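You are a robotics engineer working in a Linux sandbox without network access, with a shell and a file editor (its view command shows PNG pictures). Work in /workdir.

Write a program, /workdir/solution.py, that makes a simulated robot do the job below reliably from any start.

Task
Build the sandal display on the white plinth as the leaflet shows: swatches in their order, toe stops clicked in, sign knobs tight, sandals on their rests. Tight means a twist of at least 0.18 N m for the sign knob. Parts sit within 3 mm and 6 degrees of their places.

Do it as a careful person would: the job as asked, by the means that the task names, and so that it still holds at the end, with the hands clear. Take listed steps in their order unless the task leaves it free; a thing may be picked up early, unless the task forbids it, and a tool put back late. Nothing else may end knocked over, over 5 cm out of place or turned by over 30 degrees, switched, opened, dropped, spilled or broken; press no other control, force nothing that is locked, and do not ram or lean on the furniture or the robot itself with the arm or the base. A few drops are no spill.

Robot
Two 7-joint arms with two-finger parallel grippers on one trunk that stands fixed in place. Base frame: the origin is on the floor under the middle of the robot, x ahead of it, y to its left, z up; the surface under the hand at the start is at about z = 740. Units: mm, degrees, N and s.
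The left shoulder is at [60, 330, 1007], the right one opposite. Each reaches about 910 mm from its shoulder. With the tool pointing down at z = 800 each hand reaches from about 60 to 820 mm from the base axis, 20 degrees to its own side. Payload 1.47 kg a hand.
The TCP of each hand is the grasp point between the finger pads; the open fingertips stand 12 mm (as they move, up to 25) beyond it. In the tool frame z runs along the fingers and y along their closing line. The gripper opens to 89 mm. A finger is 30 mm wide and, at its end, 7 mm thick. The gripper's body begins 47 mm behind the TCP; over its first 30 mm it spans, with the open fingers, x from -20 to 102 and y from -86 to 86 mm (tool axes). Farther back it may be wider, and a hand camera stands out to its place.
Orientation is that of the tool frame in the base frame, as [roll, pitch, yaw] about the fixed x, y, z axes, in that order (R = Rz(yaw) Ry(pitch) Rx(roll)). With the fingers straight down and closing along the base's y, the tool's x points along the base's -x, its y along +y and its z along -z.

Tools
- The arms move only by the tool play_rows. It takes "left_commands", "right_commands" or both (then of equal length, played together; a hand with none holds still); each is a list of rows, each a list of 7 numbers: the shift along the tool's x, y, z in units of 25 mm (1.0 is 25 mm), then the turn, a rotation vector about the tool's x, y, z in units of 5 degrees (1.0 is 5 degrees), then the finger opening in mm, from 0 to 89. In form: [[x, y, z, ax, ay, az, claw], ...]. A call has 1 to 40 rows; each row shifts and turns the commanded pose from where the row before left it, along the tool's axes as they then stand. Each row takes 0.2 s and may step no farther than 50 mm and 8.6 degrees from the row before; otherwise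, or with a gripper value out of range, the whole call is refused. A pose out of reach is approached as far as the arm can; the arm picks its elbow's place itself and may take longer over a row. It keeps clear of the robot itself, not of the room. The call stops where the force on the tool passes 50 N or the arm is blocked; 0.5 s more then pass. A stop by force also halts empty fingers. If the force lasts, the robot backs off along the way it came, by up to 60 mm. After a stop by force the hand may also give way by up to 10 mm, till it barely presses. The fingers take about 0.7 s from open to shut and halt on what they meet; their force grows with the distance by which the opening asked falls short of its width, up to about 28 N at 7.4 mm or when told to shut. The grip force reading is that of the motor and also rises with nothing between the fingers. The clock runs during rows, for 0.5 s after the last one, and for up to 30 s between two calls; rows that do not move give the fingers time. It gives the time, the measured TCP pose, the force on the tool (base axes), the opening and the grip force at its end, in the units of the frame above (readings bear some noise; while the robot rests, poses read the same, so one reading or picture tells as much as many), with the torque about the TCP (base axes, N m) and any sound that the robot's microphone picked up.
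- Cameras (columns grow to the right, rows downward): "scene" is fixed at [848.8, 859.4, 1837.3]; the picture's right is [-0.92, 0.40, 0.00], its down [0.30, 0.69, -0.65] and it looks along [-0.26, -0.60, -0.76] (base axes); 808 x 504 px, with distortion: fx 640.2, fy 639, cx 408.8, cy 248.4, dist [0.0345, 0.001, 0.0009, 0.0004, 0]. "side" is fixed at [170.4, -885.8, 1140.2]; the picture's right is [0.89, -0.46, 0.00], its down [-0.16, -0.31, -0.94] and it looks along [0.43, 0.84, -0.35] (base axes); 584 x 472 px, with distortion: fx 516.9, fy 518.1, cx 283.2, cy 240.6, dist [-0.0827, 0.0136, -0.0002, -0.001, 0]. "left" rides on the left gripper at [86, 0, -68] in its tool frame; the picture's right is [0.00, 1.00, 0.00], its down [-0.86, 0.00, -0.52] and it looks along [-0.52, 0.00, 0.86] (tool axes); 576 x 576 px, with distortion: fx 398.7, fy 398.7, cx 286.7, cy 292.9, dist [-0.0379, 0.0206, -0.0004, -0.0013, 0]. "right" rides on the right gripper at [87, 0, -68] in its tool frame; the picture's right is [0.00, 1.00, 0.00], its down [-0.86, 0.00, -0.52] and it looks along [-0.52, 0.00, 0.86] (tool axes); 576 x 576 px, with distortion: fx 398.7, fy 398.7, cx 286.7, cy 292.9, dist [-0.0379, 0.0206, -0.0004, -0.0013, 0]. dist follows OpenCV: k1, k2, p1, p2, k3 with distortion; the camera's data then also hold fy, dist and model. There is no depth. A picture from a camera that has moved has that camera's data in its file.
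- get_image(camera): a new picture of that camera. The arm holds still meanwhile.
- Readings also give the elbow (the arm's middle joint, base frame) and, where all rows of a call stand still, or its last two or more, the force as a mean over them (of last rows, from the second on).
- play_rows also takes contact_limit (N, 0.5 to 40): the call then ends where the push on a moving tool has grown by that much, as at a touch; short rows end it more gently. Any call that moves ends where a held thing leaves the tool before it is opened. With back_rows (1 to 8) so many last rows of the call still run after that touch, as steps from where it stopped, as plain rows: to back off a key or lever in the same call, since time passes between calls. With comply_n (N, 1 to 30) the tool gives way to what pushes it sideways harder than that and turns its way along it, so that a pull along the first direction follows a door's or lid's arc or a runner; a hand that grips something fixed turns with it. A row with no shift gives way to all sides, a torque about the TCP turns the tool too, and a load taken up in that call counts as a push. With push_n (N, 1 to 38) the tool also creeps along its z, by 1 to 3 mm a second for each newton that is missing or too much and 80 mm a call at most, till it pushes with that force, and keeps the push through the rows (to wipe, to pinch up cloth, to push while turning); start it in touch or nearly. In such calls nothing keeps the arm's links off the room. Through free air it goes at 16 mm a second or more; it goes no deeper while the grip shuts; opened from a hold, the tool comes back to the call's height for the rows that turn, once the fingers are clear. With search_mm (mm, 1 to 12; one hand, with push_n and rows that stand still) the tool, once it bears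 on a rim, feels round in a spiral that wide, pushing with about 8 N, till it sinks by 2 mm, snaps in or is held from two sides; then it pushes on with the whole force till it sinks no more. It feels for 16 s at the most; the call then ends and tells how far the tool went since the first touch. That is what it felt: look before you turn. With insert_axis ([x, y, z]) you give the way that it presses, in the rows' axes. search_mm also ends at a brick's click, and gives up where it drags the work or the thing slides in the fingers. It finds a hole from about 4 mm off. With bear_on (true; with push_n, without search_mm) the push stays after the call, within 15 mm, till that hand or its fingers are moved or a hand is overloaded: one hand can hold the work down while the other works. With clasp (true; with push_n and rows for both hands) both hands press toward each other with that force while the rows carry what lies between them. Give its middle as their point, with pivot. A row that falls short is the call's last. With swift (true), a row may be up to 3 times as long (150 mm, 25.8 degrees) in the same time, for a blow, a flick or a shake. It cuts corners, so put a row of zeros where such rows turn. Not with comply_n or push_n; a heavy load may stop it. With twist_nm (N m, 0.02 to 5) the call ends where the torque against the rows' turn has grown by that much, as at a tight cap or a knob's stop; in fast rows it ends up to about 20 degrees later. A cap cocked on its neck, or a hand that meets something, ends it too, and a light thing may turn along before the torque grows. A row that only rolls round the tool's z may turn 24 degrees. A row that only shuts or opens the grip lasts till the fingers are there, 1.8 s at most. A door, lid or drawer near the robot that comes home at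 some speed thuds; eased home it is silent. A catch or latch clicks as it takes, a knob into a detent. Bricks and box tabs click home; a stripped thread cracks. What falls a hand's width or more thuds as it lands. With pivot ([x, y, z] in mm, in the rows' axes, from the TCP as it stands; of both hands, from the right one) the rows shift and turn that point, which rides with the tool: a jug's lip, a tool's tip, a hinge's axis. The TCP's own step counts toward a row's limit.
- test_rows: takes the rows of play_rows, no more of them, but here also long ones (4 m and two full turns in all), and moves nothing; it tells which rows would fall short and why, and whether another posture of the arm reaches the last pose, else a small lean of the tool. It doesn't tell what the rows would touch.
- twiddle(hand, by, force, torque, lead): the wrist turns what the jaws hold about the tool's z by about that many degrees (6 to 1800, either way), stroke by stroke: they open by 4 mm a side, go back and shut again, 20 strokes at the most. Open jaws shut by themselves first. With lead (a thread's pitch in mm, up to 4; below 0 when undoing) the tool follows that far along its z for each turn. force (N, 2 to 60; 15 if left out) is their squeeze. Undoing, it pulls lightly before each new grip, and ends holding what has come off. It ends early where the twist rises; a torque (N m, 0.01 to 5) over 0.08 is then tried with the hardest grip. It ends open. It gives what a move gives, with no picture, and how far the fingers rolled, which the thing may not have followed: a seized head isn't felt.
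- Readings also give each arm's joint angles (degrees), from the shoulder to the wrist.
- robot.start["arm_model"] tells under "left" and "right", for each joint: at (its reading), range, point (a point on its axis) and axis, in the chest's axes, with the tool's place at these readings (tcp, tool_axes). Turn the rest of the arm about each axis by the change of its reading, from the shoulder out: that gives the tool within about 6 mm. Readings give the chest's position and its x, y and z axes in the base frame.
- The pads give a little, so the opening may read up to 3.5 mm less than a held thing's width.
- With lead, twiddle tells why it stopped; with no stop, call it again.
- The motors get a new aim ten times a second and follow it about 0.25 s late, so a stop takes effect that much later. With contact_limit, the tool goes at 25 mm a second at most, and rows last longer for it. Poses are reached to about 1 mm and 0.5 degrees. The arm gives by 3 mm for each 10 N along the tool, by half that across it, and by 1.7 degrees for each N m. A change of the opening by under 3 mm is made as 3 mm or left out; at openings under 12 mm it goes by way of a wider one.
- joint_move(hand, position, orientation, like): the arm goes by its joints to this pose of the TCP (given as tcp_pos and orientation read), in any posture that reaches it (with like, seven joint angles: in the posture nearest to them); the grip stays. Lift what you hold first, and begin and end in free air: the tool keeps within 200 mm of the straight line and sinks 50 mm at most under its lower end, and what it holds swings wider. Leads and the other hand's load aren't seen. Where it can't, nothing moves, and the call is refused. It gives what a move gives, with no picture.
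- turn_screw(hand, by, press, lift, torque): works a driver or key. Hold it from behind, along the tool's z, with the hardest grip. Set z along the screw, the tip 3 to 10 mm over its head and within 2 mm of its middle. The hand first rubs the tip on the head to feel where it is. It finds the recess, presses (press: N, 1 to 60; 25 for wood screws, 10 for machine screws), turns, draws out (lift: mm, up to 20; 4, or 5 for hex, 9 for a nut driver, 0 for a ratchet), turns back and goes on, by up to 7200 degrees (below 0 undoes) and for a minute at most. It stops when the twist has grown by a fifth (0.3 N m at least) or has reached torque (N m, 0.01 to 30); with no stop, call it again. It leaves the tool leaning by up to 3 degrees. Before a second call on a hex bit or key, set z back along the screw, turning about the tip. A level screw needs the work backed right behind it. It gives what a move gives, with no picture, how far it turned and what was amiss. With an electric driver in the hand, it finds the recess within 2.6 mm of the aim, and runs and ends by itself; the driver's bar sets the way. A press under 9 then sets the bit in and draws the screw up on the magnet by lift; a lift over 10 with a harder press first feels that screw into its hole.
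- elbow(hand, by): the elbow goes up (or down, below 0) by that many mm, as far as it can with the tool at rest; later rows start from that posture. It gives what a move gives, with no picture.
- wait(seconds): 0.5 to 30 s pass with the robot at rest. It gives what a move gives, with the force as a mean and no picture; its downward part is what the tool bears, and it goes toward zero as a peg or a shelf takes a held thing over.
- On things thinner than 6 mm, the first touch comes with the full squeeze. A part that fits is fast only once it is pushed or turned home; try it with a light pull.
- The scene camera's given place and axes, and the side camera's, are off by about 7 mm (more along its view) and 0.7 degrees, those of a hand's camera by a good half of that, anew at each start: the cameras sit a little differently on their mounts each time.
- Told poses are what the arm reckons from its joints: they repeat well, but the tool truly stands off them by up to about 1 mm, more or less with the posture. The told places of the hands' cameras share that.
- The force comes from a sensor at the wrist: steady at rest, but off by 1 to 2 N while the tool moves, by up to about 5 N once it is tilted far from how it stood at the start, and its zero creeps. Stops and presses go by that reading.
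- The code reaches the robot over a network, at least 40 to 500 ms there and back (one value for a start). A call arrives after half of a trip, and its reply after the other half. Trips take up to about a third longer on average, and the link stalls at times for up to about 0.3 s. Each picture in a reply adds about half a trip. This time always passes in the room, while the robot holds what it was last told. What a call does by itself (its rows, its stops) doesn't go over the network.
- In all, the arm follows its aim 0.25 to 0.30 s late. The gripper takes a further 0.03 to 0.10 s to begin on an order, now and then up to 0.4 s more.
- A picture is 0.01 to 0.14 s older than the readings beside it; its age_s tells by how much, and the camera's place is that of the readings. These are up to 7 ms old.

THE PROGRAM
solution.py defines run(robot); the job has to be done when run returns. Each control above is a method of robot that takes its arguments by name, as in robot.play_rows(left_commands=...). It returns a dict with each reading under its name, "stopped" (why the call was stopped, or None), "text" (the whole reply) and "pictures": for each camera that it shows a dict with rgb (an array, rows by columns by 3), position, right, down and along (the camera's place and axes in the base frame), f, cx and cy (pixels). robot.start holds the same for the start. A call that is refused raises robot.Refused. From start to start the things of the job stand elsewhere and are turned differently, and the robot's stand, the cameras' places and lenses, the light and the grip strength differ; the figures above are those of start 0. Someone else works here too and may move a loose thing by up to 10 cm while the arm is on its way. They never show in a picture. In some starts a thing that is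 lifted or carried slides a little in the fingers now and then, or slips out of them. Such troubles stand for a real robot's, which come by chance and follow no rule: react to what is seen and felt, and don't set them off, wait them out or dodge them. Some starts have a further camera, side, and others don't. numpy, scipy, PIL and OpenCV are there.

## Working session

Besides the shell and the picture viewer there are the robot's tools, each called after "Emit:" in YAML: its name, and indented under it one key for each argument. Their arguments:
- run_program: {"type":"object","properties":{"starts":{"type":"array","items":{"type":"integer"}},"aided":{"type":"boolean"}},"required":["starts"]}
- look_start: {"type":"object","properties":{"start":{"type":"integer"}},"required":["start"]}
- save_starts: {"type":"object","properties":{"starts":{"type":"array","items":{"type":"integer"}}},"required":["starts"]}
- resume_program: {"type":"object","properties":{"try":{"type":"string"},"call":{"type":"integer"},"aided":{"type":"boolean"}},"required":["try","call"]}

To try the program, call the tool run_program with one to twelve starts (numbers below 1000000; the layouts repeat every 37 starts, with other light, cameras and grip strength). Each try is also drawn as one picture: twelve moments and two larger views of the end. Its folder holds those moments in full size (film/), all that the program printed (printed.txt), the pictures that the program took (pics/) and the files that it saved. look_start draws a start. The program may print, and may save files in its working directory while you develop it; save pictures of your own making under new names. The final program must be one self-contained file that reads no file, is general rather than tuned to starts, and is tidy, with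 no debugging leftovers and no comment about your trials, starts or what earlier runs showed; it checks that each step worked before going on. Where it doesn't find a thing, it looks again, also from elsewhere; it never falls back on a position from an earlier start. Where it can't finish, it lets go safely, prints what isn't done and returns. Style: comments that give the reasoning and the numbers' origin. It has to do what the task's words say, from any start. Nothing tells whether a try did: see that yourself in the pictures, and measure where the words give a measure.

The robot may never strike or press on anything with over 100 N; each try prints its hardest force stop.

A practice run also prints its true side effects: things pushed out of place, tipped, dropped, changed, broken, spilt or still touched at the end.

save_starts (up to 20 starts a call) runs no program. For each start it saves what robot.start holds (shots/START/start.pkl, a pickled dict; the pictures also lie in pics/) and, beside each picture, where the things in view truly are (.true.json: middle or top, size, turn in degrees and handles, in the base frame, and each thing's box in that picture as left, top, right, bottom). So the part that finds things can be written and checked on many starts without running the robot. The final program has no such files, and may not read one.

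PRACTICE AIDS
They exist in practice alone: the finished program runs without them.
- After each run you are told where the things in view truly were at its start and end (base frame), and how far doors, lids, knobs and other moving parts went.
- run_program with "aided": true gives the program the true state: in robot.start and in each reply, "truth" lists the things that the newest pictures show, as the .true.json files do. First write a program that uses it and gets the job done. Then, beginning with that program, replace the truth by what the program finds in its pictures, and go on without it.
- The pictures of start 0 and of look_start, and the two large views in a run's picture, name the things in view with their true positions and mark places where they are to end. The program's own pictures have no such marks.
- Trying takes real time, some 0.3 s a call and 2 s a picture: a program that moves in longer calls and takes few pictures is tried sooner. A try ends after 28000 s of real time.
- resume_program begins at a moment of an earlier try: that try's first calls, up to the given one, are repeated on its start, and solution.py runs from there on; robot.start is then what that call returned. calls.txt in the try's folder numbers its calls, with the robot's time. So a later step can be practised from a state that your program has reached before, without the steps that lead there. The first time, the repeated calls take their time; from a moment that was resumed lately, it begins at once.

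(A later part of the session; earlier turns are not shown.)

```bash
cd /workdir; cat src/j_builder.py src/z_run.py; cat dev/full.py mk.sh
```

```text
# ----------------------------------------------------------------------------------------------
# Building: the leaflet's steps, with the two-handed press of a toe stop and the turning of a knob.
# ----------------------------------------------------------------------------------------------

SIDES = {1: 'left', -1: 'right'}
POST_HEIGHT = {1: 55.0, -1: 85.0}      # the leaflet has the short post on the left
SLOT_DEPTH = 11.0
SIGN_Z, ROD_TOP = 134.5, 205.0         # on the poles' shoulders
KNOB_Z, THREAD = 190.5, 6.0            # a knob's foot when tight, and how far it is screwed down (pitch 1 mm)
SAG = pose((-0.6, 0, 1.3), spin(Y * -5))       # a rest hangs toe down by the play of its tenon
SANDAL_X = 3.5
STOP_PROUD = 2.8                       # a toe stop's shoulder over the rest before it clicks
TIGHT = 0.24                           # N m: the 0.18 asked for, and the torque reading's scatter twice over


class Builder(Porter):
    def __init__(self, robot):
        super().__init__(robot)
        self.swatches = {colour: swatch(colour) for colour in PRINTED}
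        self.holder, self.ticket, self.sign = holder(), ticket(), sign()
        self.posts = {1: post('short post', POST_HEIGHT[1]), -1: post('long post', POST_HEIGHT[-1])}
        self.rests, self.stops, self.poles, self.knobs = (
            {side: make(f'{word} {name}') for side, word in SIDES.items()}
            for make, name in ((rest, 'shoe rest'), (stop, 'toe stop'), (pole, 'sign pole'), (knob, 'sign knob')))
        self.sandals = {side: sandal(f'{word} sandal', side) for side, word in SIDES.items()}
        groups = (self.swatches, self.posts, self.rests, self.stops, self.poles, self.knobs, self.sandals)
        self.parts = [self.holder, self.ticket, self.sign] + [part for group in groups for part in group.values()]
        self.order = []

    def steps(self):
        """The leaflet's steps in their order, as words and what does them."""
        steps = [('finding the plinth and the parts, and reading the leaflet', self.take_stock)]
        steps += [(f'swatch {k + 1} of 5', functools.partial(self.set_swatch, k)) for k in range(len(WELLS))]
        steps += [('ticket holder', self.set_holder), ('ticket', self.set_ticket)]
        for words, work in (('post', self.set_post), ('shoe rest', self.set_rest), ('toe stop', self.set_stop),
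                            ('sign pole', self.set_pole), ('sign', None), ('sign knob', self.set_knob),
                            ('sandal', self.set_sandal)):
            steps += [(f'{word} {words}', functools.partial(work, side)) for side, word in SIDES.items()] if work else [
                (words, self.set_sign)]
        return steps

    def take_stock(self):
        views = self.find_kit()
        # These come standing in their racks; each is looked at before it is gripped.
        racked = [(self.ticket, pose((-144.5, 406, -13), spin(Y * 4)))]
        for side in SIDES:
            racked += [(self.posts[side], pose((20, side * RACK_Y, -14))), (self.poles[side], pose((75, side * RACK_Y, -14))),
                       (self.stops[side], pose((-35, side * RACK_Y, 6)))]
        for part, T in racked:
            part.pose, part.sure = self.kit @ T, True
        for group in ([*self.rests.values(), *self.sandals.values(), self.sign],
                      [part for part in self.swatches.values() if part.colour != 'black'],
                      [self.holder, self.swatches['black'], *self.knobs.values()]):
            self.spot(group, views)
        for pair in (self.rests, self.knobs):
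            leftward = [0 if part.pose is None else part.pose[1, 3] - self.kit[1, 3] for part in pair.values()]
            if leftward[0] < leftward[1]:
                pair[1].pose, pair[-1].pose = pair[-1].pose, pair[1].pose
        self.unseen = self.unseen[:0]
        self.order = self.read_leaflet()

    def on_plinth(self, part, x, y, z, depth, **options):
        return Place(self.kit @ pose((x, y, z)) @ part.alike(), depth, **options)

    def set_swatch(self, k):
        part = self.swatches[self.order[k]]
        self.bring(part, self.on_plinth(part, *WELLS[k], -SEAT_DEPTH, SEAT_DEPTH))

    def set_holder(self):
        self.bring(self.holder, self.on_plinth(self.holder, *RECESS, -SEAT_DEPTH, SEAT_DEPTH, fine=True))

    def set_ticket(self):
        """It keeps its print toward the robot, as it has in its stand.

        The slot's play would let it lean by 7 degrees. Put against one rim with a slight lean that
        way, it has its foot on the same side and stays within half of that."""
        leaning = pose((0, 0, 26 - SLOT_DEPTH), spin(Y * 2))
        self.bring(self.ticket, Place(leaning[None], SLOT_DEPTH, self.holder, settles=pose(R=spin(Y * -2)), nudge=0.8 * X))

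    def set_post(self, side):
        self.bring(self.posts[side], self.on_plinth(self.posts[side], 0, side * POST_Y, 0, 22.5))

    def rest_place(self, side):
        return self.on_plinth(self.rests[side], 0, side * POST_Y, POST_HEIGHT[side], 18, settles=SAG)

    def set_rest(self, side):
        self.rests[side].play = (0.5, 0.5, 0.3, 0.7, 0.7, 5)
        self.bring(self.rests[side], self.rest_place(side))

    def set_stop(self, side):
        part, base, snaps = self.stops[side], self.rests[side], self.link.snaps
        loose = Place(pose(TOE_HOLE + Z * STOP_PROUD) @ part.alike(), 8.5 - STOP_PROUD, base, wobbly=True)
        for _ in range(3):
            self.bring(part, loose)
            if self.link.snaps == snaps:
                self.click(part, base, self.rest_place(side).goals()[0])
            if self.link.snaps > snaps:
                self.square(base, self.rest_place(side))
                part.pose = base.pose @ pose(TOE_HOLE)
                return
            part.sure = False
        raise Trouble(f'the {part.name} does not click in')

    def fingertip_poses(self, arm, point, normal, leans, obstacles):
        """Poses in which the shut fingers touch a point of a face with their lowest edge, the easiest first."""
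        rolls, leans = np.reshape(np.meshgrid(np.arange(-165, 166, 15), leans), (2, -1))
        axes = tool_axes(arm.bearing(point) + rolls, leans)
        tips = oblong(15, 7, fingertip(0)) @ np.swapaxes(axes, 1, 2)
        heights = tips @ normal
        touching = heights < heights.min(1, keepdims=True) + 2
        contact = (tips * touching[..., None]).sum(1) / touching.sum(1, keepdims=True)
        tools = pose(point - contact + normal * (contact @ normal - heights.min(1))[:, None], axes)
        gaps, strain = np.transpose([arm.room(shifted(tools, Z * up), hand_boxes(0), obstacles) for up in (8, APPROACH)], (1, 0, 2))
        cost = np.where(gaps.min(0) > 4, 10 * strain.max(0) + 0.1 * np.abs(leans) + np.abs(rolls) / 60, np.inf)
        return [(cost[k], tools[k]) for k in np.argsort(cost) if np.isfinite(cost[k])]

    def pressing_poses(self, stop_top, heel, normal, without):
        """Which arm presses and which holds down, and their poses: the easiest pairs that keep clear of each other."""
        pairs, around = [], self.surroundings(without)
        for presser in self.arms:
            helper = self.other(presser)
            for cost, tool in self.fingertip_poses(presser, stop_top, Z, (0,), around)[:10]:
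                taken = grown(np.vstack([presser.body(shifted(tool, Z * up), hand_boxes(0)) for up in (0, 30)]), 20)
                for more, other in self.fingertip_poses(helper, heel, normal, (0, 15, 25, 35, -15, -25), np.vstack([around, taken]))[:2]:
                    pairs.append((cost + more, presser, tool, helper, other))
        return [pair[1:] for pair in sorted(pairs, key=lambda pair: pair[0])]

    def click(self, part, base, level):
        """Press a toe stop home. The toe hangs free, so the other hand holds the heel down meanwhile."""
        level = pose(level[:3, 3], spin(Z * yaw_of(base.pose)))
        top, heel = apply(level, [TOE_HOLE + Z * (24 + STOP_PROUD), (90, 0, rest_top(90))])
        normal = level[:3, :3] @ spin(Y * -REST_SLOPE) @ Z
        for presser, tool, helper, other in self.pressing_poses(top, heel, normal, [part, base])[:8]:
            try:
                self.use(presser)
                self.go(presser, shifted(tool, Z * 30), 0.0)
                self.go(helper, shifted(other, Z * 30), 0.0)
                break
            except Trouble as trouble:
                log('  click poses', trouble)  #DEV
        else:
            raise Trouble(f'the hands find no room to press the {part.name} in')
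        hands, homes = (presser, helper), [shifted(tool, Z * 1.5), other]
        helper.straight_to(other, mm=2.5)
        helper.settle(other)
        presser.straight_to(homes[0], mm=6, contact_limit=TOUCH)
        presser.settle(pose((*tool[:2, 3], presser.tool()[2, 3]), tool[:3, :3]))
        zeros, aimed, snaps = [arm.read('contact_force')[2] for arm in hands], np.zeros((2, 3)), self.link.snaps

        def both(shifts, count):
            rows = {f'{arm.name}_commands': arm.shift_rows(by, np.linalg.norm(by) / count * 1.001)[:count] + arm.still(2)
                    for arm, by in zip(hands, shifts)}
            return self.link.call('play_rows', **rows)['stopped']

        # Each arm gives by about 0.6 mm for each newton, and sideways too. The steps make up for
        # that, so that the rest stays level. The robot would break off at 50 N.
        for _ in range(24):
            forces = [arm.read('contact_force')[2] - zero for arm, zero in zip(hands, zeros)]
            if self.link.snaps > snaps or forces[0] > 39:
                log('  press', np.round(forces, 1), [(arm.tool() - home)[:3, 3] for arm, home in zip(hands, homes)], self.link.snaps - snaps, presser.width())  #DEV
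                break
            shifts = 0.7 * np.array([(home - arm.tool())[:3, 3] for arm, home in zip(hands, homes)])
            shifts[0, 2] = -2.5
            shifts[1, 2] = np.clip(shifts[1, 2] - 2.0 * (forces[0] > 1.5), -4, 1) * (forces[1] < 42)
            aimed += shifts
            if both(shifts, 2):
                aimed[:] = 0
                break
        both(-aimed + [Z * 4, Z * 0.01], 8)
        presser.straight_to(shifted(tool, Z * 30))
        helper.shift(Z * 14, mm=2)
        helper.straight_to(shifted(other, Z * 30))
        self.park(helper)

    def square(self, part, place):
        """Turn a rest straight on its post, if need be, by shutting the fingers on it."""
        for _ in range(3):
            points = apply(part.pose, [(-130, 0, 5), (0, 0, 26), (90, 0, 42)])
            arm = self.use(self.nearer(part.middle()))
            if not self.confirm(part, self.look(arm, points, 290, from_new_side([], 0), [part]), part.play):
                raise Trouble(f'the {part.name} is no longer on its post')
            askew = wrap(yaw_of(part.pose) - yaw_of(self.kit))
            log('askew', askew, truth_error(part))  #DEV
            if abs(askew) < 1.2:
                return
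            seen, part.pose = part.pose, place.goals()[0] @ place.settles
            errand = self.plan(part, Place(part.pose[None]))
            if not errand:
                part.pose = seen
                break
            tool = part.pose @ errand.grip.tool
            errand.arm.follow(errand.way, errand.opening)
            errand.arm.straight_to(tool, mm=6, contact_limit=6)
            errand.arm.settle(tool)
            errand.arm.grip(0)
            errand.arm.grip(errand.opening)
            self.withdraw(errand.arm)
        if not place.has(part):
            raise Trouble(f'the {part.name} stays askew')

    def set_pole(self, side):
        self.bring(self.poles[side], self.on_plinth(self.poles[side], POLE_X, side * POLE_Y, 0, 27))

    def set_sign(self):
        self.sign.play = (1.5, 1.5, 0.2, 0.2, 1, 0.7)
        self.bring(self.sign, self.on_plinth(self.sign, POLE_X, 0, SIGN_Z, ROD_TOP - SIGN_Z, wobbly=True))

    def set_knob(self, side):
        part = self.knobs[side]
        end = np.sign(self.sign.pose[:3, 1] @ self.kit[:3, 1]) * side * POLE_Y
        loose = pose((0, end, KNOB_Z + THREAD - SIGN_Z)) @ part.alike()
        self.bring(part, Place(loose, ROD_TOP - KNOB_Z - THREAD, self.sign, wobbly=True, fine=True))
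        self.tighten(part)

    def stroke_for(self, part):
        """An arm over a knob, and the stroke that it has: the tool's pose at its start, and its angle.

        Where the knob is too far for an upright hand, the hand leans and circles round it."""
        foot, obstacles = part.pose[:3, 3], self.surroundings([part, self.sign])
        rolls = np.arange(160, -161, -8)
        for lean, arm in itertools.product((0, 10, 20, 30, 38), sorted(self.arms, key=lambda a: abs(a.shoulder[1] - foot[1]))):
            axes = tool_axes(arm.bearing(foot) + rolls, lean)
            tools = pose(foot + Z * (4.5 + 15 * np.sin(np.radians(lean))) - fingertip(27) * axes[..., 2], axes)
            posture = Posture(arm.shoulder, tools)
            free = arm.room(shifted(tools, Z * -THREAD), hand_boxes(27, 37), obstacles)[0] > 1.8
            free &= (posture.stretch < 632) & (np.abs(posture.roll) < 165)
            runs = [list(run) for good, run in itertools.groupby(range(len(rolls)), free.__getitem__) if good]
            run = max(runs, key=len, default=[])
            while len(run) > 11:
                way = self.way_to(self.use(arm), backed(tools[run[0]], APPROACH), 37.0)
                if way and arm.reaches(way + [Stance.near(tools[k], way[-1].heading + rolls[k] - rolls[run[0]]) for k in run[::3] + run[-1:]]):
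                    arm.follow(way, 37.0)
                    log('stroke', arm.name, lean, rolls[run[0]], rolls[run[-1]])  #DEV
                    return arm, tools[run[0]], float(rolls[run[0]] - rolls[run[-1]])
                run = run[2:-2]
        raise Trouble(f'no hand can turn the {part.name}')

    def tighten(self, part):
        """Screw a knob down, stroke by stroke, and then ease it on till the wrist feels it tight."""
        arm, start, stroke = self.stroke_for(part)
        before = part.pose
        if not self.confirm(part, self.snap(arm), (2, 2, 0.3, 0.2, 0.2, 1)):
            raise Trouble(f'the {part.name} is no longer on its rod')
        centre, start = part.pose[:3, 3], shifted(start, (part.pose - before)[:3, 3] * (1, 1, 0))

        def turn(degrees, per_row, still=1, **options):
            here, count = arm.tool(), max(1, int(np.ceil(abs(degrees) / per_row)))
            poses = np.array([turned(here, spin(Z * degrees * k / count), centre) for k in range(1, count + 1)])
            return arm.play(rows_through(here, poses, arm.opening) + arm.still(still), **options)

        def twist():
            return (arm.read('ft_torque') + np.cross(arm.tool()[:3, 3] - centre, arm.read('contact_force')) / 1000)[2]

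        def gone():
            return heading - arm.stance().heading

        arm.straight_to(start, mm=6, contact_limit=6)
        heading, total, felt = arm.stance().heading, 0.0, []

        def tight():
            """Two readings show it, or the pads have been slipping for a while at a lesser twist that will do."""
            return len(felt) > 1 and (np.mean(felt[-2:]) > TIGHT or np.sum(np.array(felt) > TIGHT - 0.04) > 14)

        while not tight() and total < 360 * (THREAD + 3):
            arm.settle(shifted(start, Z * -min(total / 360, THREAD)), 0.6)
            arm.play(arm.still(3))
            zero = twist()
            arm.grip(0)
            if not -4 < arm.width() - 27 < 2:
                break
            seated = bool(felt) or bool(turn(-stroke, ROW_DEGREES, twist_nm=0.1)['stopped'])
            log('  stroke', round(total), round(gone()), round(twist() - zero, 3), arm.read('contact_force'), (arm.tool() - start)[:3, 3], seated)  #DEV
            while seated and not tight() and gone() < stroke - 4:
                turn(-4, 4, still=3)
                felt.append(twist() - zero)
            log('  ease', round(gone()), np.round(np.array(felt) * 100).astype(int).tolist()) if seated else 0  #DEV
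            if np.max(felt, initial=0) < 0.08:
                felt = []                      # something else had stopped the stroke
            total += gone()
            arm.grip(37)
            if not tight():
                turn(gone(), 24, swift=True)
        arm.grip(37)
        self.withdraw(arm)
        part.pose = shifted(part.pose, Z * -THREAD)
        if not tight():
            raise Trouble(f'the {part.name} does not get tight')

    def set_sandal(self, side):
        """The leaflet's plan has the middle of the sandal over the post."""
        on_slope = pose((SANDAL_X, 0, rest_top(SANDAL_X)), spin(Y * -REST_SLOPE))
        self.bring(self.sandals[side], Place(on_slope[None], base=self.rests[side]))

    def clear_hands(self):
        for work in [self.recover] + [functools.partial(self.park, arm) for arm in self.arms]:
            try:
                work()
            except Trouble as trouble:
                print(f'While taking the hands away: {trouble}.')


def run(robot):
    builder = Builder(robot)
    steps = builder.steps()
    try:
        while steps:
            steps[0][1]()
            steps.pop(0)
    except Trouble as trouble:
        print(f'Stopped: {trouble}. Not done: {", ".join(words for words, _ in steps)}.')
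    else:
        print('The sandal display is built.')
    builder.clear_hands()


# ---- development harness ----
import pickle, io, time, base64, traceback, zlib
np.set_printoptions(suppress=True, precision=1, linewidth=250, legacy='1.25')
DEV = dict(calls=0, t=0, views=[], shows=[], truth={}, states={}, builder=None)
LOGF = open('log.txt', 'w')
def log(*a):
    print('%4d %4.0f' % (DEV['calls'], DEV['t']), *[round(float(x), 2) if isinstance(x, (float, np.floating)) else x for x in a], file=LOGF, flush=True)
class Counting:
    def __init__(self, robot): self.r, self.start, self.Refused = robot, robot.start, robot.Refused
    def __getattr__(self, name):
        def call(**k):
            DEV['calls'] += 1
            reply = getattr(self.r, name)(**k)
            DEV['t'] = reply.get('t', DEV['t'])
            if name == 'test_rows' and 'fall short' in reply['text']: log('    test_rows:', reply['text'][:150].replace('\n', ' ').replace('hand would fall short',''))
            return reply
        return call
def trace(name, arguments, reply):
    extra = [x for x in reply['text'].split('\n') if x and not x.startswith(('t:', 'left_', 'right_', 'chest', 'stops so far', 'stopped')) and 'joints allow' not in x]
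    stopped = reply.get('stopped')
    if stopped and 'changed by as much' in stopped: stopped = None
    if name != 'get_image' and (stopped or extra): log('    >', name, (stopped or '')[:200], [x[:160] for x in extra])
    if reply.get('truth') is not None and name == 'get_image': DEV['truth'] = reply['truth']
def keep(view, arm, bench):
    DEV['views'].append(dict(call=DEV['calls'], hand=arm.name, told=view.told, told_tool=view.told_tool, opening=view.opening, focal=view.focal, centre=view.centre, dist=view.dist, others=view.others, truth=DEV['truth']))
def show(part, T, view, bench, text):
    m = Match(part.shape, T, view, (), 2); size = 260
    uv = view.project(apply(T, part.shape.vertices)); uv = np.clip(uv, -50, 626); c = (uv.min(0) + uv.max(0)) / 2; r = min(np.ptp(uv, axis=0).max() / 2 + 35, 320); s = size / (2 * r)
    M = np.array([[s, 0, size / 2 - s * c[0]], [0, s, size / 2 - s * c[1]]])
    im = cv2.warpAffine(((view.rgb / 255.) ** 0.7 * 255).astype(np.uint8), M, (size, size), flags=cv2.INTER_CUBIC)
    for p, st, o in zip(m.pixels, m.strength, m.offset):
        q = M[:, :2] @ p + M[:, 2]; good = st * np.exp(-.5 * (o / 1.2) ** 2) > 0.35
        cv2.circle(im, (int(q[0] * 8), int(q[1] * 8)), 7, (0, 255, 0) if good else (255, 0, 255), -1, cv2.LINE_AA, 3)
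    for k, t in enumerate(('%d %s' % (DEV['calls'], part.name), text)): cv2.putText(im, t, (3, 13 + 14 * k), 0, 0.45, (255, 255, 0), 1)
    DEV['shows'].append((DEV['calls'], part.name, text, cv2.imencode('.jpg', im[..., ::-1])[1].tobytes()))
def truth_error(part, T=None):
    T = part.pose if T is None else T
    if T is None or not DEV['truth']: return ''
    key = part.name.split()[-1]; c = corners(part.shape.boxes).reshape(-1, 3); p = apply(T, (c.min(0) + c.max(0)) / 2)
    near = [t for t in DEV['truth'] if key in t['name']]
    if not near: return ''
    t = min(near, key=lambda t: np.linalg.norm(p - t['centre']))
    return '{err %s tilt %.0f/%.0f yaw %.0f/%.0f}' % (p - t['centre'], angle(T[:3, 2], Z), t['tilt'], yaw_of(T), t['yaw'])
def state_of(b):
    return dict(kit=b.kit, leaflet=b.leaflet, unseen=b.unseen, order=b.order, seats=[dict(a.seat.__dict__) for a in b.arms], openings=[a.opening for a in b.arms],
                parts={p.name: {k: v for k, v in p.__dict__.items() if k in ('pose', 'sure', 'lost_at', 'play', 'home')} for p in b.parts}, call=DEV['calls'])
RESUME = None
LAST = None
def run(robot):
    t0 = time.process_time(); first = 0; state = None
    if RESUME:
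        first, state, start = pickle.loads(zlib.decompress(base64.b64decode(RESUME))); DEV['calls'] = state['call']
        for k, v in start.items(): robot.start.setdefault(k, v)
    DEV['start'] = {k: v for k, v in robot.start.items() if k not in ('pictures', 'truth', 'text')}
    b = DEV['builder'] = Builder(Counting(robot)); steps = b.steps(); result = 'DONE'
    if state:
        b.kit, b.leaflet, b.unseen, b.order = state['kit'], state['leaflet'], state['unseen'], state['order']
        for a, s, o in zip(b.arms, state['seats'], state['openings']): a.seat.__dict__.update(s); a.opening = o
        for p in b.parts: p.__dict__.update(state['parts'][p.name])
    try:
        for k, (words, work) in list(enumerate(steps))[first:LAST]:
            DEV['states'][k] = pickle.loads(pickle.dumps(state_of(b))); log('=====', k, words)
            work()
        DEV['states'][k + 1] = state_of(b)
        if LAST is None: b.clear_hands()
    except Exception as e:
        result = 'FAILED at %d %s: %r' % (k, words, e); log(traceback.format_exc())
    DEV['final'] = state_of(b); DEV.pop('builder')
    pickle.dump(DEV, open('data.pkl', 'wb'))
    print(result, 'cpu %.0f t %.0f calls %d' % (time.process_time() - t0, DEV['t'], DEV['calls']))
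#!/bin/bash
# mk.sh            final build (no #DEV lines)
# mk.sh dev [last [run-folder step]]   development build
cd /workdir
if [ "$1" = dev ]; then
  cat src/[0a-y]_*.py dev/full.py > solution.py
  [ -n "$2" ] && [ "$2" != all ] && echo "LAST = $2" >> solution.py
  [ -n "$3" ] && python - "$3" "$4" <<'PY'
import pickle,sys,zlib,base64
D=pickle.load(open('runs/%s/data.pkl'%sys.argv[1],'rb')); k=int(sys.argv[2]); s=D['states'][k]
open('solution.py','a').write('RESUME = %r\n'%base64.b64encode(zlib.compress(pickle.dumps((k,s,D['start'])))).decode())
print('resume at call',s['call'])
PY
else
  cat src/[0a-z]_*.py | grep -v '#DEV$' > solution.py
fi
python -m py_compile solution.py && wc -l solution.py
```

```bash
cd /workdir; cat dev/lib.py dev/shows.py /tmp/ed.py; for n in 148 156 167; do echo "== $n"; ls runs/025_start$n; cat runs/025_start$n/printed.txt | tail -5; cat runs/025_start$n/log.txt | tail; tail -3 runs/025_start$n/calls.txt; done
```

```text
"the program's modules, for offline tests"
import glob,json,pickle,sys,os
for f in sorted(glob.glob('/workdir/src/[a-y]_*.py')): exec(compile(open(f).read(),f,'exec'))
np.set_printoptions(suppress=True,precision=2,linewidth=200)
def save(name,rgb): cv2.imwrite('/workdir/v/'+name,np.ascontiguousarray(rgb[...,::-1]))
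def sheet(ims,n):
    h=max(i.shape[0] for i in ims); w=max(i.shape[1] for i in ims)
    ims=[np.pad(i,((0,h-i.shape[0]),(0,w-i.shape[1]),(0,0))) for i in ims]
    while len(ims)%n: ims.append(np.zeros_like(ims[0]))
    return np.vstack([np.hstack(ims[i:i+n]) for i in range(0,len(ims),n)])
def label(im,t):
    im=np.ascontiguousarray(im); cv2.putText(im,str(t),(3,14),0,0.45,(255,0,255),1); return im
def old_view(png,opening=89,seat=None):
    c=json.load(open(png[:-4]+'.json')); c['rgb']=cv2.imread(png)[...,::-1].copy()
    cam=pose(c['position'],np.array([c['right'],c['down'],c['along']]).T)
    return View(c,cam@inverse(CAMERA),opening,seat or Seat())
def overlay(shape,T,view,obst=(),size=400,pad=12,gamma=0.7,dots=True,mask=False):
    "crop round the model with its visible edge points"
    m=Match(shape,T,view,grown(obst,-0.8) if len(obst) else obst,2)
    uv=view.project(apply(T,shape.vertices)); c=(uv.min(0)+uv.max(0))/2; r=min(np.ptp(uv,axis=0).max()/2+pad,300); s=size/(2*r)
    M=np.array([[s,0,size/2-s*c[0]],[0,s,size/2-s*c[1]]])
    im=((view.rgb/255.)**gamma*255).astype(np.uint8)
    if mask: im=im//(2-view.open[...,None])
    im=cv2.warpAffine(im,M,(size,size),flags=cv2.INTER_CUBIC)
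    if dots:
      for p,st,o in zip(m.pixels,m.strength,m.offset):
        q=(M[:,:2]@p+M[:,2]); good=st*np.exp(-.5*(o/1.2)**2)>0.35
        cv2.circle(im,(int(q[0]*8),int(q[1]*8)),9,(0,255,0) if good else (255,0,255),-1,cv2.LINE_AA,3)
    return im
def load_run(d):
    D=pickle.load(open(d+'/data.pkl','rb')); seats={}; V=[]
    for x in D['views']:
        v=View.__new__(View); v.__dict__.update(x)
        s=seats.setdefault(x['hand'],Seat()); s.__dict__.update(x['seat']); v.seat=s; v.update(); V.append(v)
    T={}
    for v in V:
        for t in v.truth or []: T.setdefault((t['name'],tuple(np.round(np.array(t['centre'])/8))),t)
    return D['kit'],V,list(T.values())
RUNS=sorted(glob.glob('/workdir/runs/021_*')+glob.glob('/workdir/runs/023_*'))
def crop(v,p,r,size=250,g=.55,text=''):
    p=np.asarray(p,float); c=v.project(p[None])[0]; rr=r*v.focal[0]/np.linalg.norm(p-v.eye); s=size/2/rr
    im=cv2.warpAffine(((v.rgb/255.)**g*255).astype(np.uint8),np.array([[s,0,size/2-s*c[0]],[0,s,size/2-s*c[1]]]),(size,size),flags=cv2.INTER_CUBIC)
    return label(im,'%s d%.0f el%.0f'%(text,np.linalg.norm(p-v.eye),90-angle(v.eye-p,Z)))
def nearest(V,p,n=3): return sorted([v for v in V if v.shows(np.asarray(p,float)[None])[0]],key=lambda v:np.linalg.norm(v.eye-p))[:n]

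def log(*a): pass
def trace(*a): pass
def keep(*a): pass
def show(*a): pass
def truth_error(*a): return ''
def run_data(d):
    d=sorted(glob.glob('/workdir/runs/'+d+'*'))[0] if not d.startswith('/') else d
    D=pickle.load(open(d+'/data.pkl','rb')); D['dir']=d; return D
def view_at(D,call):
    x=[v for v in D['views'] if v['call']==call][0]; v=View.__new__(View); v.__dict__.update(x)
    v.seat=Seat(); v.seat.__dict__.update(D['final']['seats'][x['hand']=='right'])
    f=sorted([p for p in glob.glob(D['dir']+'/pics/*.png') if not os.path.basename(p).startswith('000')],key=lambda p:int(os.path.basename(p).split('_')[0]))
    f=f[len(f)-len(D['views']):][[u['call'] for u in D['views']].index(call)]; assert x['hand'] in f
    v.rgb=cv2.GaussianBlur(cv2.imread(f)[...,::-1].copy(),(0,0),0.7); v.update(); return v
def offline(D,state=None):
    "a Builder in a saved state, with no robot behind it"
    class R: start=dict(D['start']); Refused=Exception
    b=Builder(R); s=D['final'] if state is None else D['states'][state]
    b.kit,b.leaflet,b.unseen,b.order=s['kit'],s['leaflet'],s['unseen'],s['order']
    for a,x in zip(b.arms,s['seats']): a.seat.__dict__.update(x)
    for p in b.parts: p.__dict__.update(s['parts'][p.name])
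    return b
"shows.py run [from [to [filter]]] -> v/s.png"
import sys,glob,pickle,cv2,numpy as np
d=sorted(glob.glob('/workdir/runs/'+sys.argv[1]+'*')); a=int(sys.argv[2]) if len(sys.argv)>2 else 0; b=int(sys.argv[3]) if len(sys.argv)>3 else 10**9; f=sys.argv[4] if len(sys.argv)>4 else ''
ims=[]
for x in d:
    if '_start' in sys.argv[1] and not x.endswith(sys.argv[1]): continue
    ims+=[cv2.imdecode(np.frombuffer(j,np.uint8),1) for c,n,t,j in pickle.load(open(x+'/data.pkl','rb'))['shows'] if a<=c<=b and all(w in n+' '+t for w in f.split())]
print(len(ims)); ims=ims[:30]; n=6 if len(ims)>15 else 5 if len(ims)>4 else len(ims)
while len(ims)%n: ims.append(np.zeros_like(ims[0]))
cv2.imwrite('/workdir/v/s.png',np.vstack([np.hstack(ims[i:i+n]) for i in range(0,len(ims),n)]))
import sys
def sub(f,a,b,n=1):
    p='/workdir/'+f; s=open(p).read()
    if s.count(a)<1 or (n==1 and s.count(a)!=1): print('!! %s: %d matches for %r'%(f,s.count(a),a[:70])); return
    open(p,'w').write(s.replace(a,b))
def between(f,a,b,new):
    "replace from the start of a up to (not including) b"
    p='/workdir/'+f; s=open(p).read(); i=s.index(a); j=s.index(b,i+1) if b else len(s)
    open(p,'w').write(s[:i]+new+s[j:])
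B,C,Dd,Ee,F,H,I,J=['src/'+x+'.py' for x in 'b_models c_vision d_body e_arm f_parts h_bench i_porter j_builder'.split()]
== 148
calls.txt
film
film.png
log.txt
pics
printed.txt
solution.py
  74  109 kit [545.6  -5.2 764.6] -0.03 [764.9742857142857, 764.5742857142857] [array([-1.2,  0.3, -0.2]), array([ 1.2, -0.3,  0.2])]
  74  109 spot right sandal 0.79 (array([ -29.7, -220.4,   12.7]), 1.0, -0.3, '{err [ 1.2 -0.8 -0.7] tilt 1/0 yaw -0/-180}')
  74  109 spot left sandal 0.75 (array([-29.9, 219.5,  12.8]), 0.2, 0.3, '{err [ 1.3 -1.4 -0.7] tilt 0/0 yaw 0/-180}')
  74  109 spot sign 0.75 (array([158.3, 305.1,  12. ]), 1.1, -0.1, '{err [ 1.1 -0.2 -0.4] tilt 1/0 yaw -0/-90}')
  74  109 spot left shoe rest 0.63 (array([ -30.7, -325.4,   16.7]), 2.6, 0.1, '{err [ 1.7 -0.5  0.4] tilt 3/3 yaw 0/-180}')
  74  109 spot right shoe rest 0.54 (array([-31.9, 326. ,  18.9]), 10.2, -1.8, '{err [0.9 0.8 2.6] tilt 10/3 yaw -2/-180}')
  74  109 spot blue swatch 0.89 (array([ 135.3, -231.2,   -3.1]), 0.0, 46.5, '{err [ 0.7 -0.5  0.6] tilt 0/0 yaw 47/175}')
  74  109 spot green swatch 0.87 (array([ 184.3, -254.2,   -2.9]), 0.5, 171.6, '{err [ 0.8 -0.5  0.8] tilt 0/0 yaw 172/122}')
  74  109 spot yellow swatch 0.84 (array([ 203.4, -313.2,   -8.4]), 23.6, -44.1, '{err [ 0.8 -0.6  0.3] tilt 24/27 yaw -44/-67}')
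  74  109 spot red swatch 0.81 (array([ 116.4, -407.4,   -3.4]), 1.2, -43.7, '{err [ 0.8 -0.7  0.3] tilt 1/0 yaw -44/-15}')
72 105.7 s test_rows
73 109.2 s play_rows
74 109.5 s get_image
== 156
calls.txt
film
film.png
log.txt
pics
printed.txt
solution.py
   0    0 ===== 0 finding the plinth and the parts, and reading the leaflet
  74  107 kit [494.7  95.1 764.9] -0.03 [764.8807142857142, 765.048] [array([-0.9,  0.5,  0.1]), array([ 0.9, -0.5, -0.1])]
  74  107 spot left sandal 0.78 (array([ -2.2, 211.6,  12.4]), 1.7, 176.9, '{err [-0.8 -0.5 -0.8] tilt 2/0 yaw 177/-4}')
  74  107 spot right sandal 0.77 (array([ -29.8, -220.1,   12.8]), 0.1, -0.4, '{err [ 0.3 -0.3 -0.2] tilt 0/0 yaw -0/-180}')
  74  107 spot sign 0.73 (array([158.1, 305.4,  12.6]), 0.6, 0.0, '{err [-0.   0.4  0.2] tilt 1/0 yaw 0/-90}')
  74  107 spot left shoe rest 0.67 (array([ -30.8, -325.5,   16.5]), 2.8, 0.3, '{err [ 0.8 -0.4  0.7] tilt 3/3 yaw 0/-180}')
  74  107 spot right shoe rest 0.59 (array([-31.2, 325.2,  17.5]), 2.2, -0.1, '{err [0.7 0.3 1.4] tilt 2/3 yaw -0/-180}')
72 104.1 s test_rows
73 106.8 s play_rows
74 107.0 s get_image
== 167
calls.txt
film
film.png
log.txt
pics
printed.txt
solution.py
  73  108 kit [ 594.7 -104.5  764.9] 0.0 [765.248, 765.0807142857143] [array([-0.9,  1.1, -0.1]), array([ 0.9, -1.1,  0.1])]
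  73  108 spot sign 0.8 (array([158.3, 305. ,  12.2]), 0.5, 0.0, '{err [ 0.   0.6 -0.1] tilt 1/0 yaw 0/-90}')
  73  108 spot right sandal 0.79 (array([ -29.8, -221.1,   13. ]), 2.5, -0.3, '{err [ 0.4 -0.7 -0. ] tilt 3/0 yaw -0/-180}')
  73  108 spot left sandal 0.78 (array([-30.1, 219.5,  13. ]), 0.3, 0.4, '{err [ 0.1 -0.7 -0.1] tilt 0/0 yaw 0/-180}')
  73  108 spot left shoe rest 0.64 (array([ -30.9, -325.7,   16.4]), 2.5, 0.1, '{err [ 0.9 -0.2  0.6] tilt 2/3 yaw 0/-180}')
  73  108 spot right shoe rest 0.61 (array([-31.4, 326.5,  18.1]), 9.6, -1.6, '{err [0.3 2.  2.1] tilt 10/3 yaw -2/-180}')
  73  108 spot red swatch 0.88 (array([ 188.2, -427.9,   -3.8]), 0.4, -81.8, '{err [-0.  -0.3  0.2] tilt 0/0 yaw -82/-121}')
  73  108 spot blue swatch 0.88 (array([ 158.2, -302.4,   -3. ]), 0.6, 2.2, '{err [-0.1  0.2  0.9] tilt 1/0 yaw 2/90}')
  73  108 spot green swatch 0.85 (array([ 113.3, -217.7,   -4.1]), 1.2, -139.8, '{err [ 0.  -0.2 -0.1] tilt 1/0 yaw -140/4}')
  73  108 spot yellow swatch 0.74 (array([ 158.1, -190.6,   -4. ]), 0.8, 7.9, '{err [-0.2 -0.1 -0. ] tilt 1/0 yaw 8/90}')
71 103.9 s test_rows
72 108.1 s play_rows
73 108.4 s get_image
```

```bash
cd /workdir; for n in 149 150 151 153 157 158 160 161 164; do echo "== $n"; cat runs/025_start$n/printed.txt | tail -3; grep -E "TROUBLE|SLID|kit |    >.*(left the|slip|leaves|force)" runs/025_start$n/log.txt | cut -c1-260; done
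```

```text
== 149
DONE cpu 113 t 1866 calls 1239
  75  100 kit [544.9 -54.6 764.9] -0.05 [765.3000000000001, 764.9742857142857] [array([ 1.3,  0.3, -0.2]), array([-1.2, -0.3,  0.2])]
 249  356 in hand green swatch SLID 0.38 1.2 0.81 180 [-0.2  0.5  3. ] -1.2 {err [-1.3 -0.5  3.7] tilt 0/1 yaw 135/-162} {err [-0.8 -0.4  0.6] tilt 1/1 yaw 135/-162}
 432  636 in hand left shoe rest SLID 0.32 0.4 0.56 1081 [-0.  -0.3  4.9] 0.5 {err [0.1 0.3 6.8] tilt 1/6 yaw -0/-179} {err [-0.   0.5  1.9] tilt 0/6 yaw -0/-179}
 664  967 in hand sign SLID 0.4 0.6 0.65 346 [-0.3 -0.1  0.5] -0.1 {err [ 0.5 -1.   1.5] tilt 0/1 yaw 0/-90} {err [ 0.4 -1.6  1.3] tilt 0/1 yaw 0/-90}
1205 1819 in hand left sandal SLID 0.11 0.6 0.4 865 [ 1.9 -0.2  5.8] -6.6 {err [-0.4 -0.4 -0.2] tilt 15/16 yaw -0/179} {err [ 2.5 -0.3 -5.4] tilt 9/16 yaw 0/179}
== 150
FAILED at 11 right shoe rest: Trouble('the right shoe rest was not found') cpu 207 t 1326 calls 952
  79  105 kit [445.   45.9 765.1] -0.02 [765.18, 765.2742857142857] [array([0.8, 0.4, 0. ]), array([-0.8, -0.4, -0. ])]
 132  216 TROUBLE the right arm did not get there: it fell short
 255  393 TROUBLE the black swatch is not where it was
 375  577     > play_rows stopped in row 1 (left hand): the force on the tool passed its limit at 50 N (the readings are from after the stop); the commanded pose is now the measured one []
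 379  582 in hand ticket SLID 0.48 0.2 0.65 88 [-1.7  0.3 -0.1] -0.0 {err [-0.2 -0.   0.8] tilt 2/2 yaw -0/-90} {err [-0.5  1.6  0.4] tilt 2/2 yaw -0/-90}
 474  733     > play_rows stopped in row 6 (right hand): the held thing left the tool; the commanded pose is now the measured one []
 474  733 TROUBLE the right arm did not get there: stopped in row 6 (right hand): the held thing left the tool; the commanded pose is now the measured one
 595  884 TROUBLE the right shoe rest was not found
 713 1028 TROUBLE the right shoe rest was not found
 831 1174 TROUBLE the right shoe rest was not found
 952 1326 TROUBLE the right shoe rest was not found
== 151
FAILED at 0 finding the plinth and the parts, and reading the leaflet: Trouble('the leaflet could not be read') cpu 68 t 168 calls 97
  76  102 kit [494.7  -4.1 764.3] -0.02 [764.132, 764.8935714285714] [array([-0.7,  0.5,  0.4]), array([ 0.7, -0.5, -0.4])]
== 153
FAILED at 17 left sign knob: Trouble('the left sign knob is not where it was') cpu 120 t 1077 calls 716
  78  106 kit [445.6  46.1 764.6] 0.02 [765.148, 764.5807142857143] [array([ 0.2,  0.3, -0.3]), array([-0.2, -0.3,  0.3])]
 417  623 in hand left shoe rest SLID 0.36 0.4 0.57 1082 [-0.2 -0.   2.6] -1.2 {err [0.7 1.1 3.3] tilt 0/9 yaw -0/-178} {err [0.6 1.1 0.7] tilt 1/9 yaw 0/-178}
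 424  654 in hand left shoe rest SLID 0.42 0.4 0.63 1080 [0.7 0.3 2.8] 0.7 {err [-0.2  0.3  3.5] tilt 0/3 yaw -1/180} {err [ 0.6 -0.   0.7] tilt 1/3 yaw -1/180}
 673 1017 TROUBLE the left sign knob is not where it was
 684 1032 TROUBLE the left sign knob is not where it was
 695 1047 TROUBLE the left sign knob is not where it was
 706 1063 TROUBLE the left sign knob is not where it was
 716 1077 TROUBLE the left sign knob is not where it was
== 157
FAILED at 14 left sign pole: KeyError(None) cpu 89 t 1094 calls 688
  76  105 kit [544.8  94.8 764.6] -0.02 [764.78, 764.7742857142857] [array([ 0.6,  1. , -0. ]), array([-0.6, -1. ,  0. ])]
 355  513 TROUBLE the left shoe rest is not where it was
 365  524 TROUBLE the left shoe rest is not where it was
 392  573 in hand left shoe rest SLID 0.18 0.2 0.6 1172 [0.1 0.4 4.7] 0.7 {err [0.4 1.4 5.9] tilt 1/5 yaw 1/-179} {err [0.5 1.1 1.2] tilt 0/5 yaw 0/-179}
 629  911 in hand left sign pole SLID 0.26 0.3 0.53 291 [-1.2  0.4  0.3] -1.2 {err [-0.4  1.1 -1.3] tilt 1/3 yaw 0/90} {err [-1.3  0.6 -2.1] tilt 2/3 yaw 0/90}
 647  981 TROUBLE the left sign pole does not go into its place
== 158
FAILED at 15 right sign pole: KeyError(None) cpu 97 t 1197 calls 776
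  73  103 kit [595.1  44.3 764.6] -0.09 [765.2807142857143, 764.248] [array([-0.5, -1.3, -0.5]), array([0.5, 1.3, 0.5])]
 124  205 in hand red swatch SLID 0.06 0.0 0.78 203 [0.2 0.5 3.4] 0.8 {err [-0.2 -0.7  2.7] tilt 0/1 yaw 60/-129} {err [ 0.7 -0.2 -0.6] tilt 1/1 yaw 60/-129}
 264  406 TROUBLE the ticket holder does not go into its place
 441  671 in hand right shoe rest SLID 0.09 0.3 0.54 979 [ 0.8  0.5 -1.8] -1.2 {err [1.8 1.4 1.8] tilt 0/0 yaw -0/-180} {err [2.6 0.9 3.5] tilt 1/0 yaw -1/-180}
 467  752 TROUBLE the right shoe rest does not go into its place
 490  795 in hand right shoe rest SLID 0.21 0.4 0.56 1018 [0.2 0.5 3.2] 2.9 {err [1.7 0.9 6.9] tilt 0/4 yaw -0/-180} {err [1.9 0.5 3.8] tilt 3/4 yaw -1/-180}
 609  984 in hand right toe stop SLID 0.37 0.6 0.54 104 [-0.1  0.1 -1.5] -3.0  
 653 1030 TROUBLE the right toe stop is not where it was
 696 1075 in hand right toe stop SLID 0.35 0.2 0.51 91 [-0.8  0.1 -0.5] -3.0  
 764 1181 TROUBLE the right sign pole did not come along
== 160
DONE cpu 99 t 1288 calls 843
  72   86 kit [444.8  -4.8 764.6] -0.05 [764.8742857142856, 764.88] [array([ 0.8, -0.4,  0. ]), array([-0.8,  0.4, -0. ])]
== 161
DONE cpu 121 t 2199 calls 1241
  76  121 kit [595.   95.6 764.5] -0.02 [764.832, 764.632] [array([-0.8,  1. , -0.1]), array([ 0.9, -1. ,  0.1])]
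1203 2138 in hand left sandal SLID 0.13 0.1 0.39 837 [0.8 0.1 4.5] -7.5 {err [-0.2 -0.1 -0.8] tilt 15/16 yaw -0/179} {err [ 1.3 -0.1 -5.1] tilt 8/16 yaw -0/179}
1231 2182 in hand right sandal SLID 0.08 0.1 0.4 901 [1.5 0.1 3.8] -7.6 {err [ 1.6  0.1 -0.6] tilt 15/15 yaw 0/-179} {err [ 3.5  0.  -4.1] tilt 8/15 yaw -0/-179}
== 164
FAILED at 0 finding the plinth and the parts, and reading the leaflet: Trouble('the leaflet could not be read') cpu 66 t 179 calls 98
  72  103 kit [593.9  44.8 764.2] -0.08 [764.248, 764.3935714285714] [array([-0.6, -0.5,  0.1]), array([ 0.6,  0.5, -0.1])]
```

```bash
cd /workdir; cat /sys/fs/cgroup/memory.events /sys/fs/cgroup/memory.peak /sys/fs/cgroup/memory.max 2>&1; dmesg 2>&1 | tail -5; free -m; nproc; ls -la --time-style=full-iso runs/025_start148 runs/025_start156 runs/025_start149 | head -40; du -sh runs; df -h /workdir
```

```text
cat: /sys/fs/cgroup/memory.events: No such file or directory
cat: /sys/fs/cgroup/memory.peak: No such file or directory
cat: /sys/fs/cgroup/memory.max: No such file or directory
bash: line 363: dmesg: command not found
               total        used        free      shared  buff/cache   available
Mem:            3984         329        3696          13         166        3655
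Swap:              0           0           0
2
runs/025_start148:
total 1560
drwxr-xr-x  4 agent agent    4096 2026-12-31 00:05:24.788544745 +0000 .
drwxr-xr-x 48 agent agent    4096 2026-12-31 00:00:35.780534182 +0000 ..
-rw-r--r--  1 agent agent    1456 1970-01-01 00:00:00.000000000 +0000 calls.txt
drwxr-xr-x  2 agent agent    4096 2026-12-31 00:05:23.824544710 +0000 film
-rw-r--r--  1 agent agent 1442015 1970-01-01 00:00:00.000000000 +0000 film.png
-rw-r--r--  1 agent agent    1319 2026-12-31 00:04:30.156542748 +0000 log.txt
drwxr-xr-x  2 agent agent    4096 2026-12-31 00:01:28.892536123 +0000 pics
-rw-r--r--  1 agent agent       0 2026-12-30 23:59:59.200532845 +0000 printed.txt
-rw-r--r--  1 agent agent  125006 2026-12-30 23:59:58.882769539 +0000 solution.py

runs/025_start149:
total 4732
drwxr-xr-x  4 agent agent    4096 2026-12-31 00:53:59.436651273 +0000 .
drwxr-xr-x 48 agent agent    4096 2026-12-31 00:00:35.780534182 +0000 ..
-rw-r--r--  1 agent agent   27788 1970-01-01 00:00:00.000000000 +0000 calls.txt
-rw-r--r--  1 agent agent 3137995 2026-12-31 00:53:20.140649837 +0000 data.pkl
drwxr-xr-x  2 agent agent    4096 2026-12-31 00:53:58.892651253 +0000 film
-rw-r--r--  1 agent agent 1477620 1970-01-01 00:00:00.000000000 +0000 film.png
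-rw-r--r--  1 agent agent   33510 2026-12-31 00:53:16.440649702 +0000 log.txt
drwxr-xr-x  2 agent agent   12288 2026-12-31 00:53:16.365250745 +0000 pics
-rw-r--r--  1 agent agent      31 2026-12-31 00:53:20.140649837 +0000 printed.txt
-rw-r--r--  1 agent agent  125006 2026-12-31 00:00:34.593288361 +0000 solution.py

runs/025_start156:
total 1616
drwxr-xr-x  4 agent agent    4096 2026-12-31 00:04:14.448542174 +0000 .
drwxr-xr-x 48 agent agent    4096 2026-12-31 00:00:35.780534182 +0000 ..
-rw-r--r--  1 agent agent    1456 1970-01-01 00:00:00.000000000 +0000 calls.txt
drwxr-xr-x  2 agent agent    4096 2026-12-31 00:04:13.484542139 +0000 film
-rw-r--r--  1 agent agent 1502151 1970-01-01 00:00:00.000000000 +0000 film.png
-rw-r--r--  1 agent agent     804 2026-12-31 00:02:43.196538839 +0000 log.txt
drwxr-xr-x  2 agent agent    4096 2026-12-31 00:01:28.343759137 +0000 pics
-rw-r--r--  1 agent agent       0 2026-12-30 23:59:59.364532851 +0000 printed.txt
-rw-r--r--  1 agent agent  125006 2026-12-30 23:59:59.066887509 +0000 solution.py
1.3G	runs
Filesystem      Size  Used Avail Use% Mounted on
/dev/vda        252G  3.1G   79G   4% /
```

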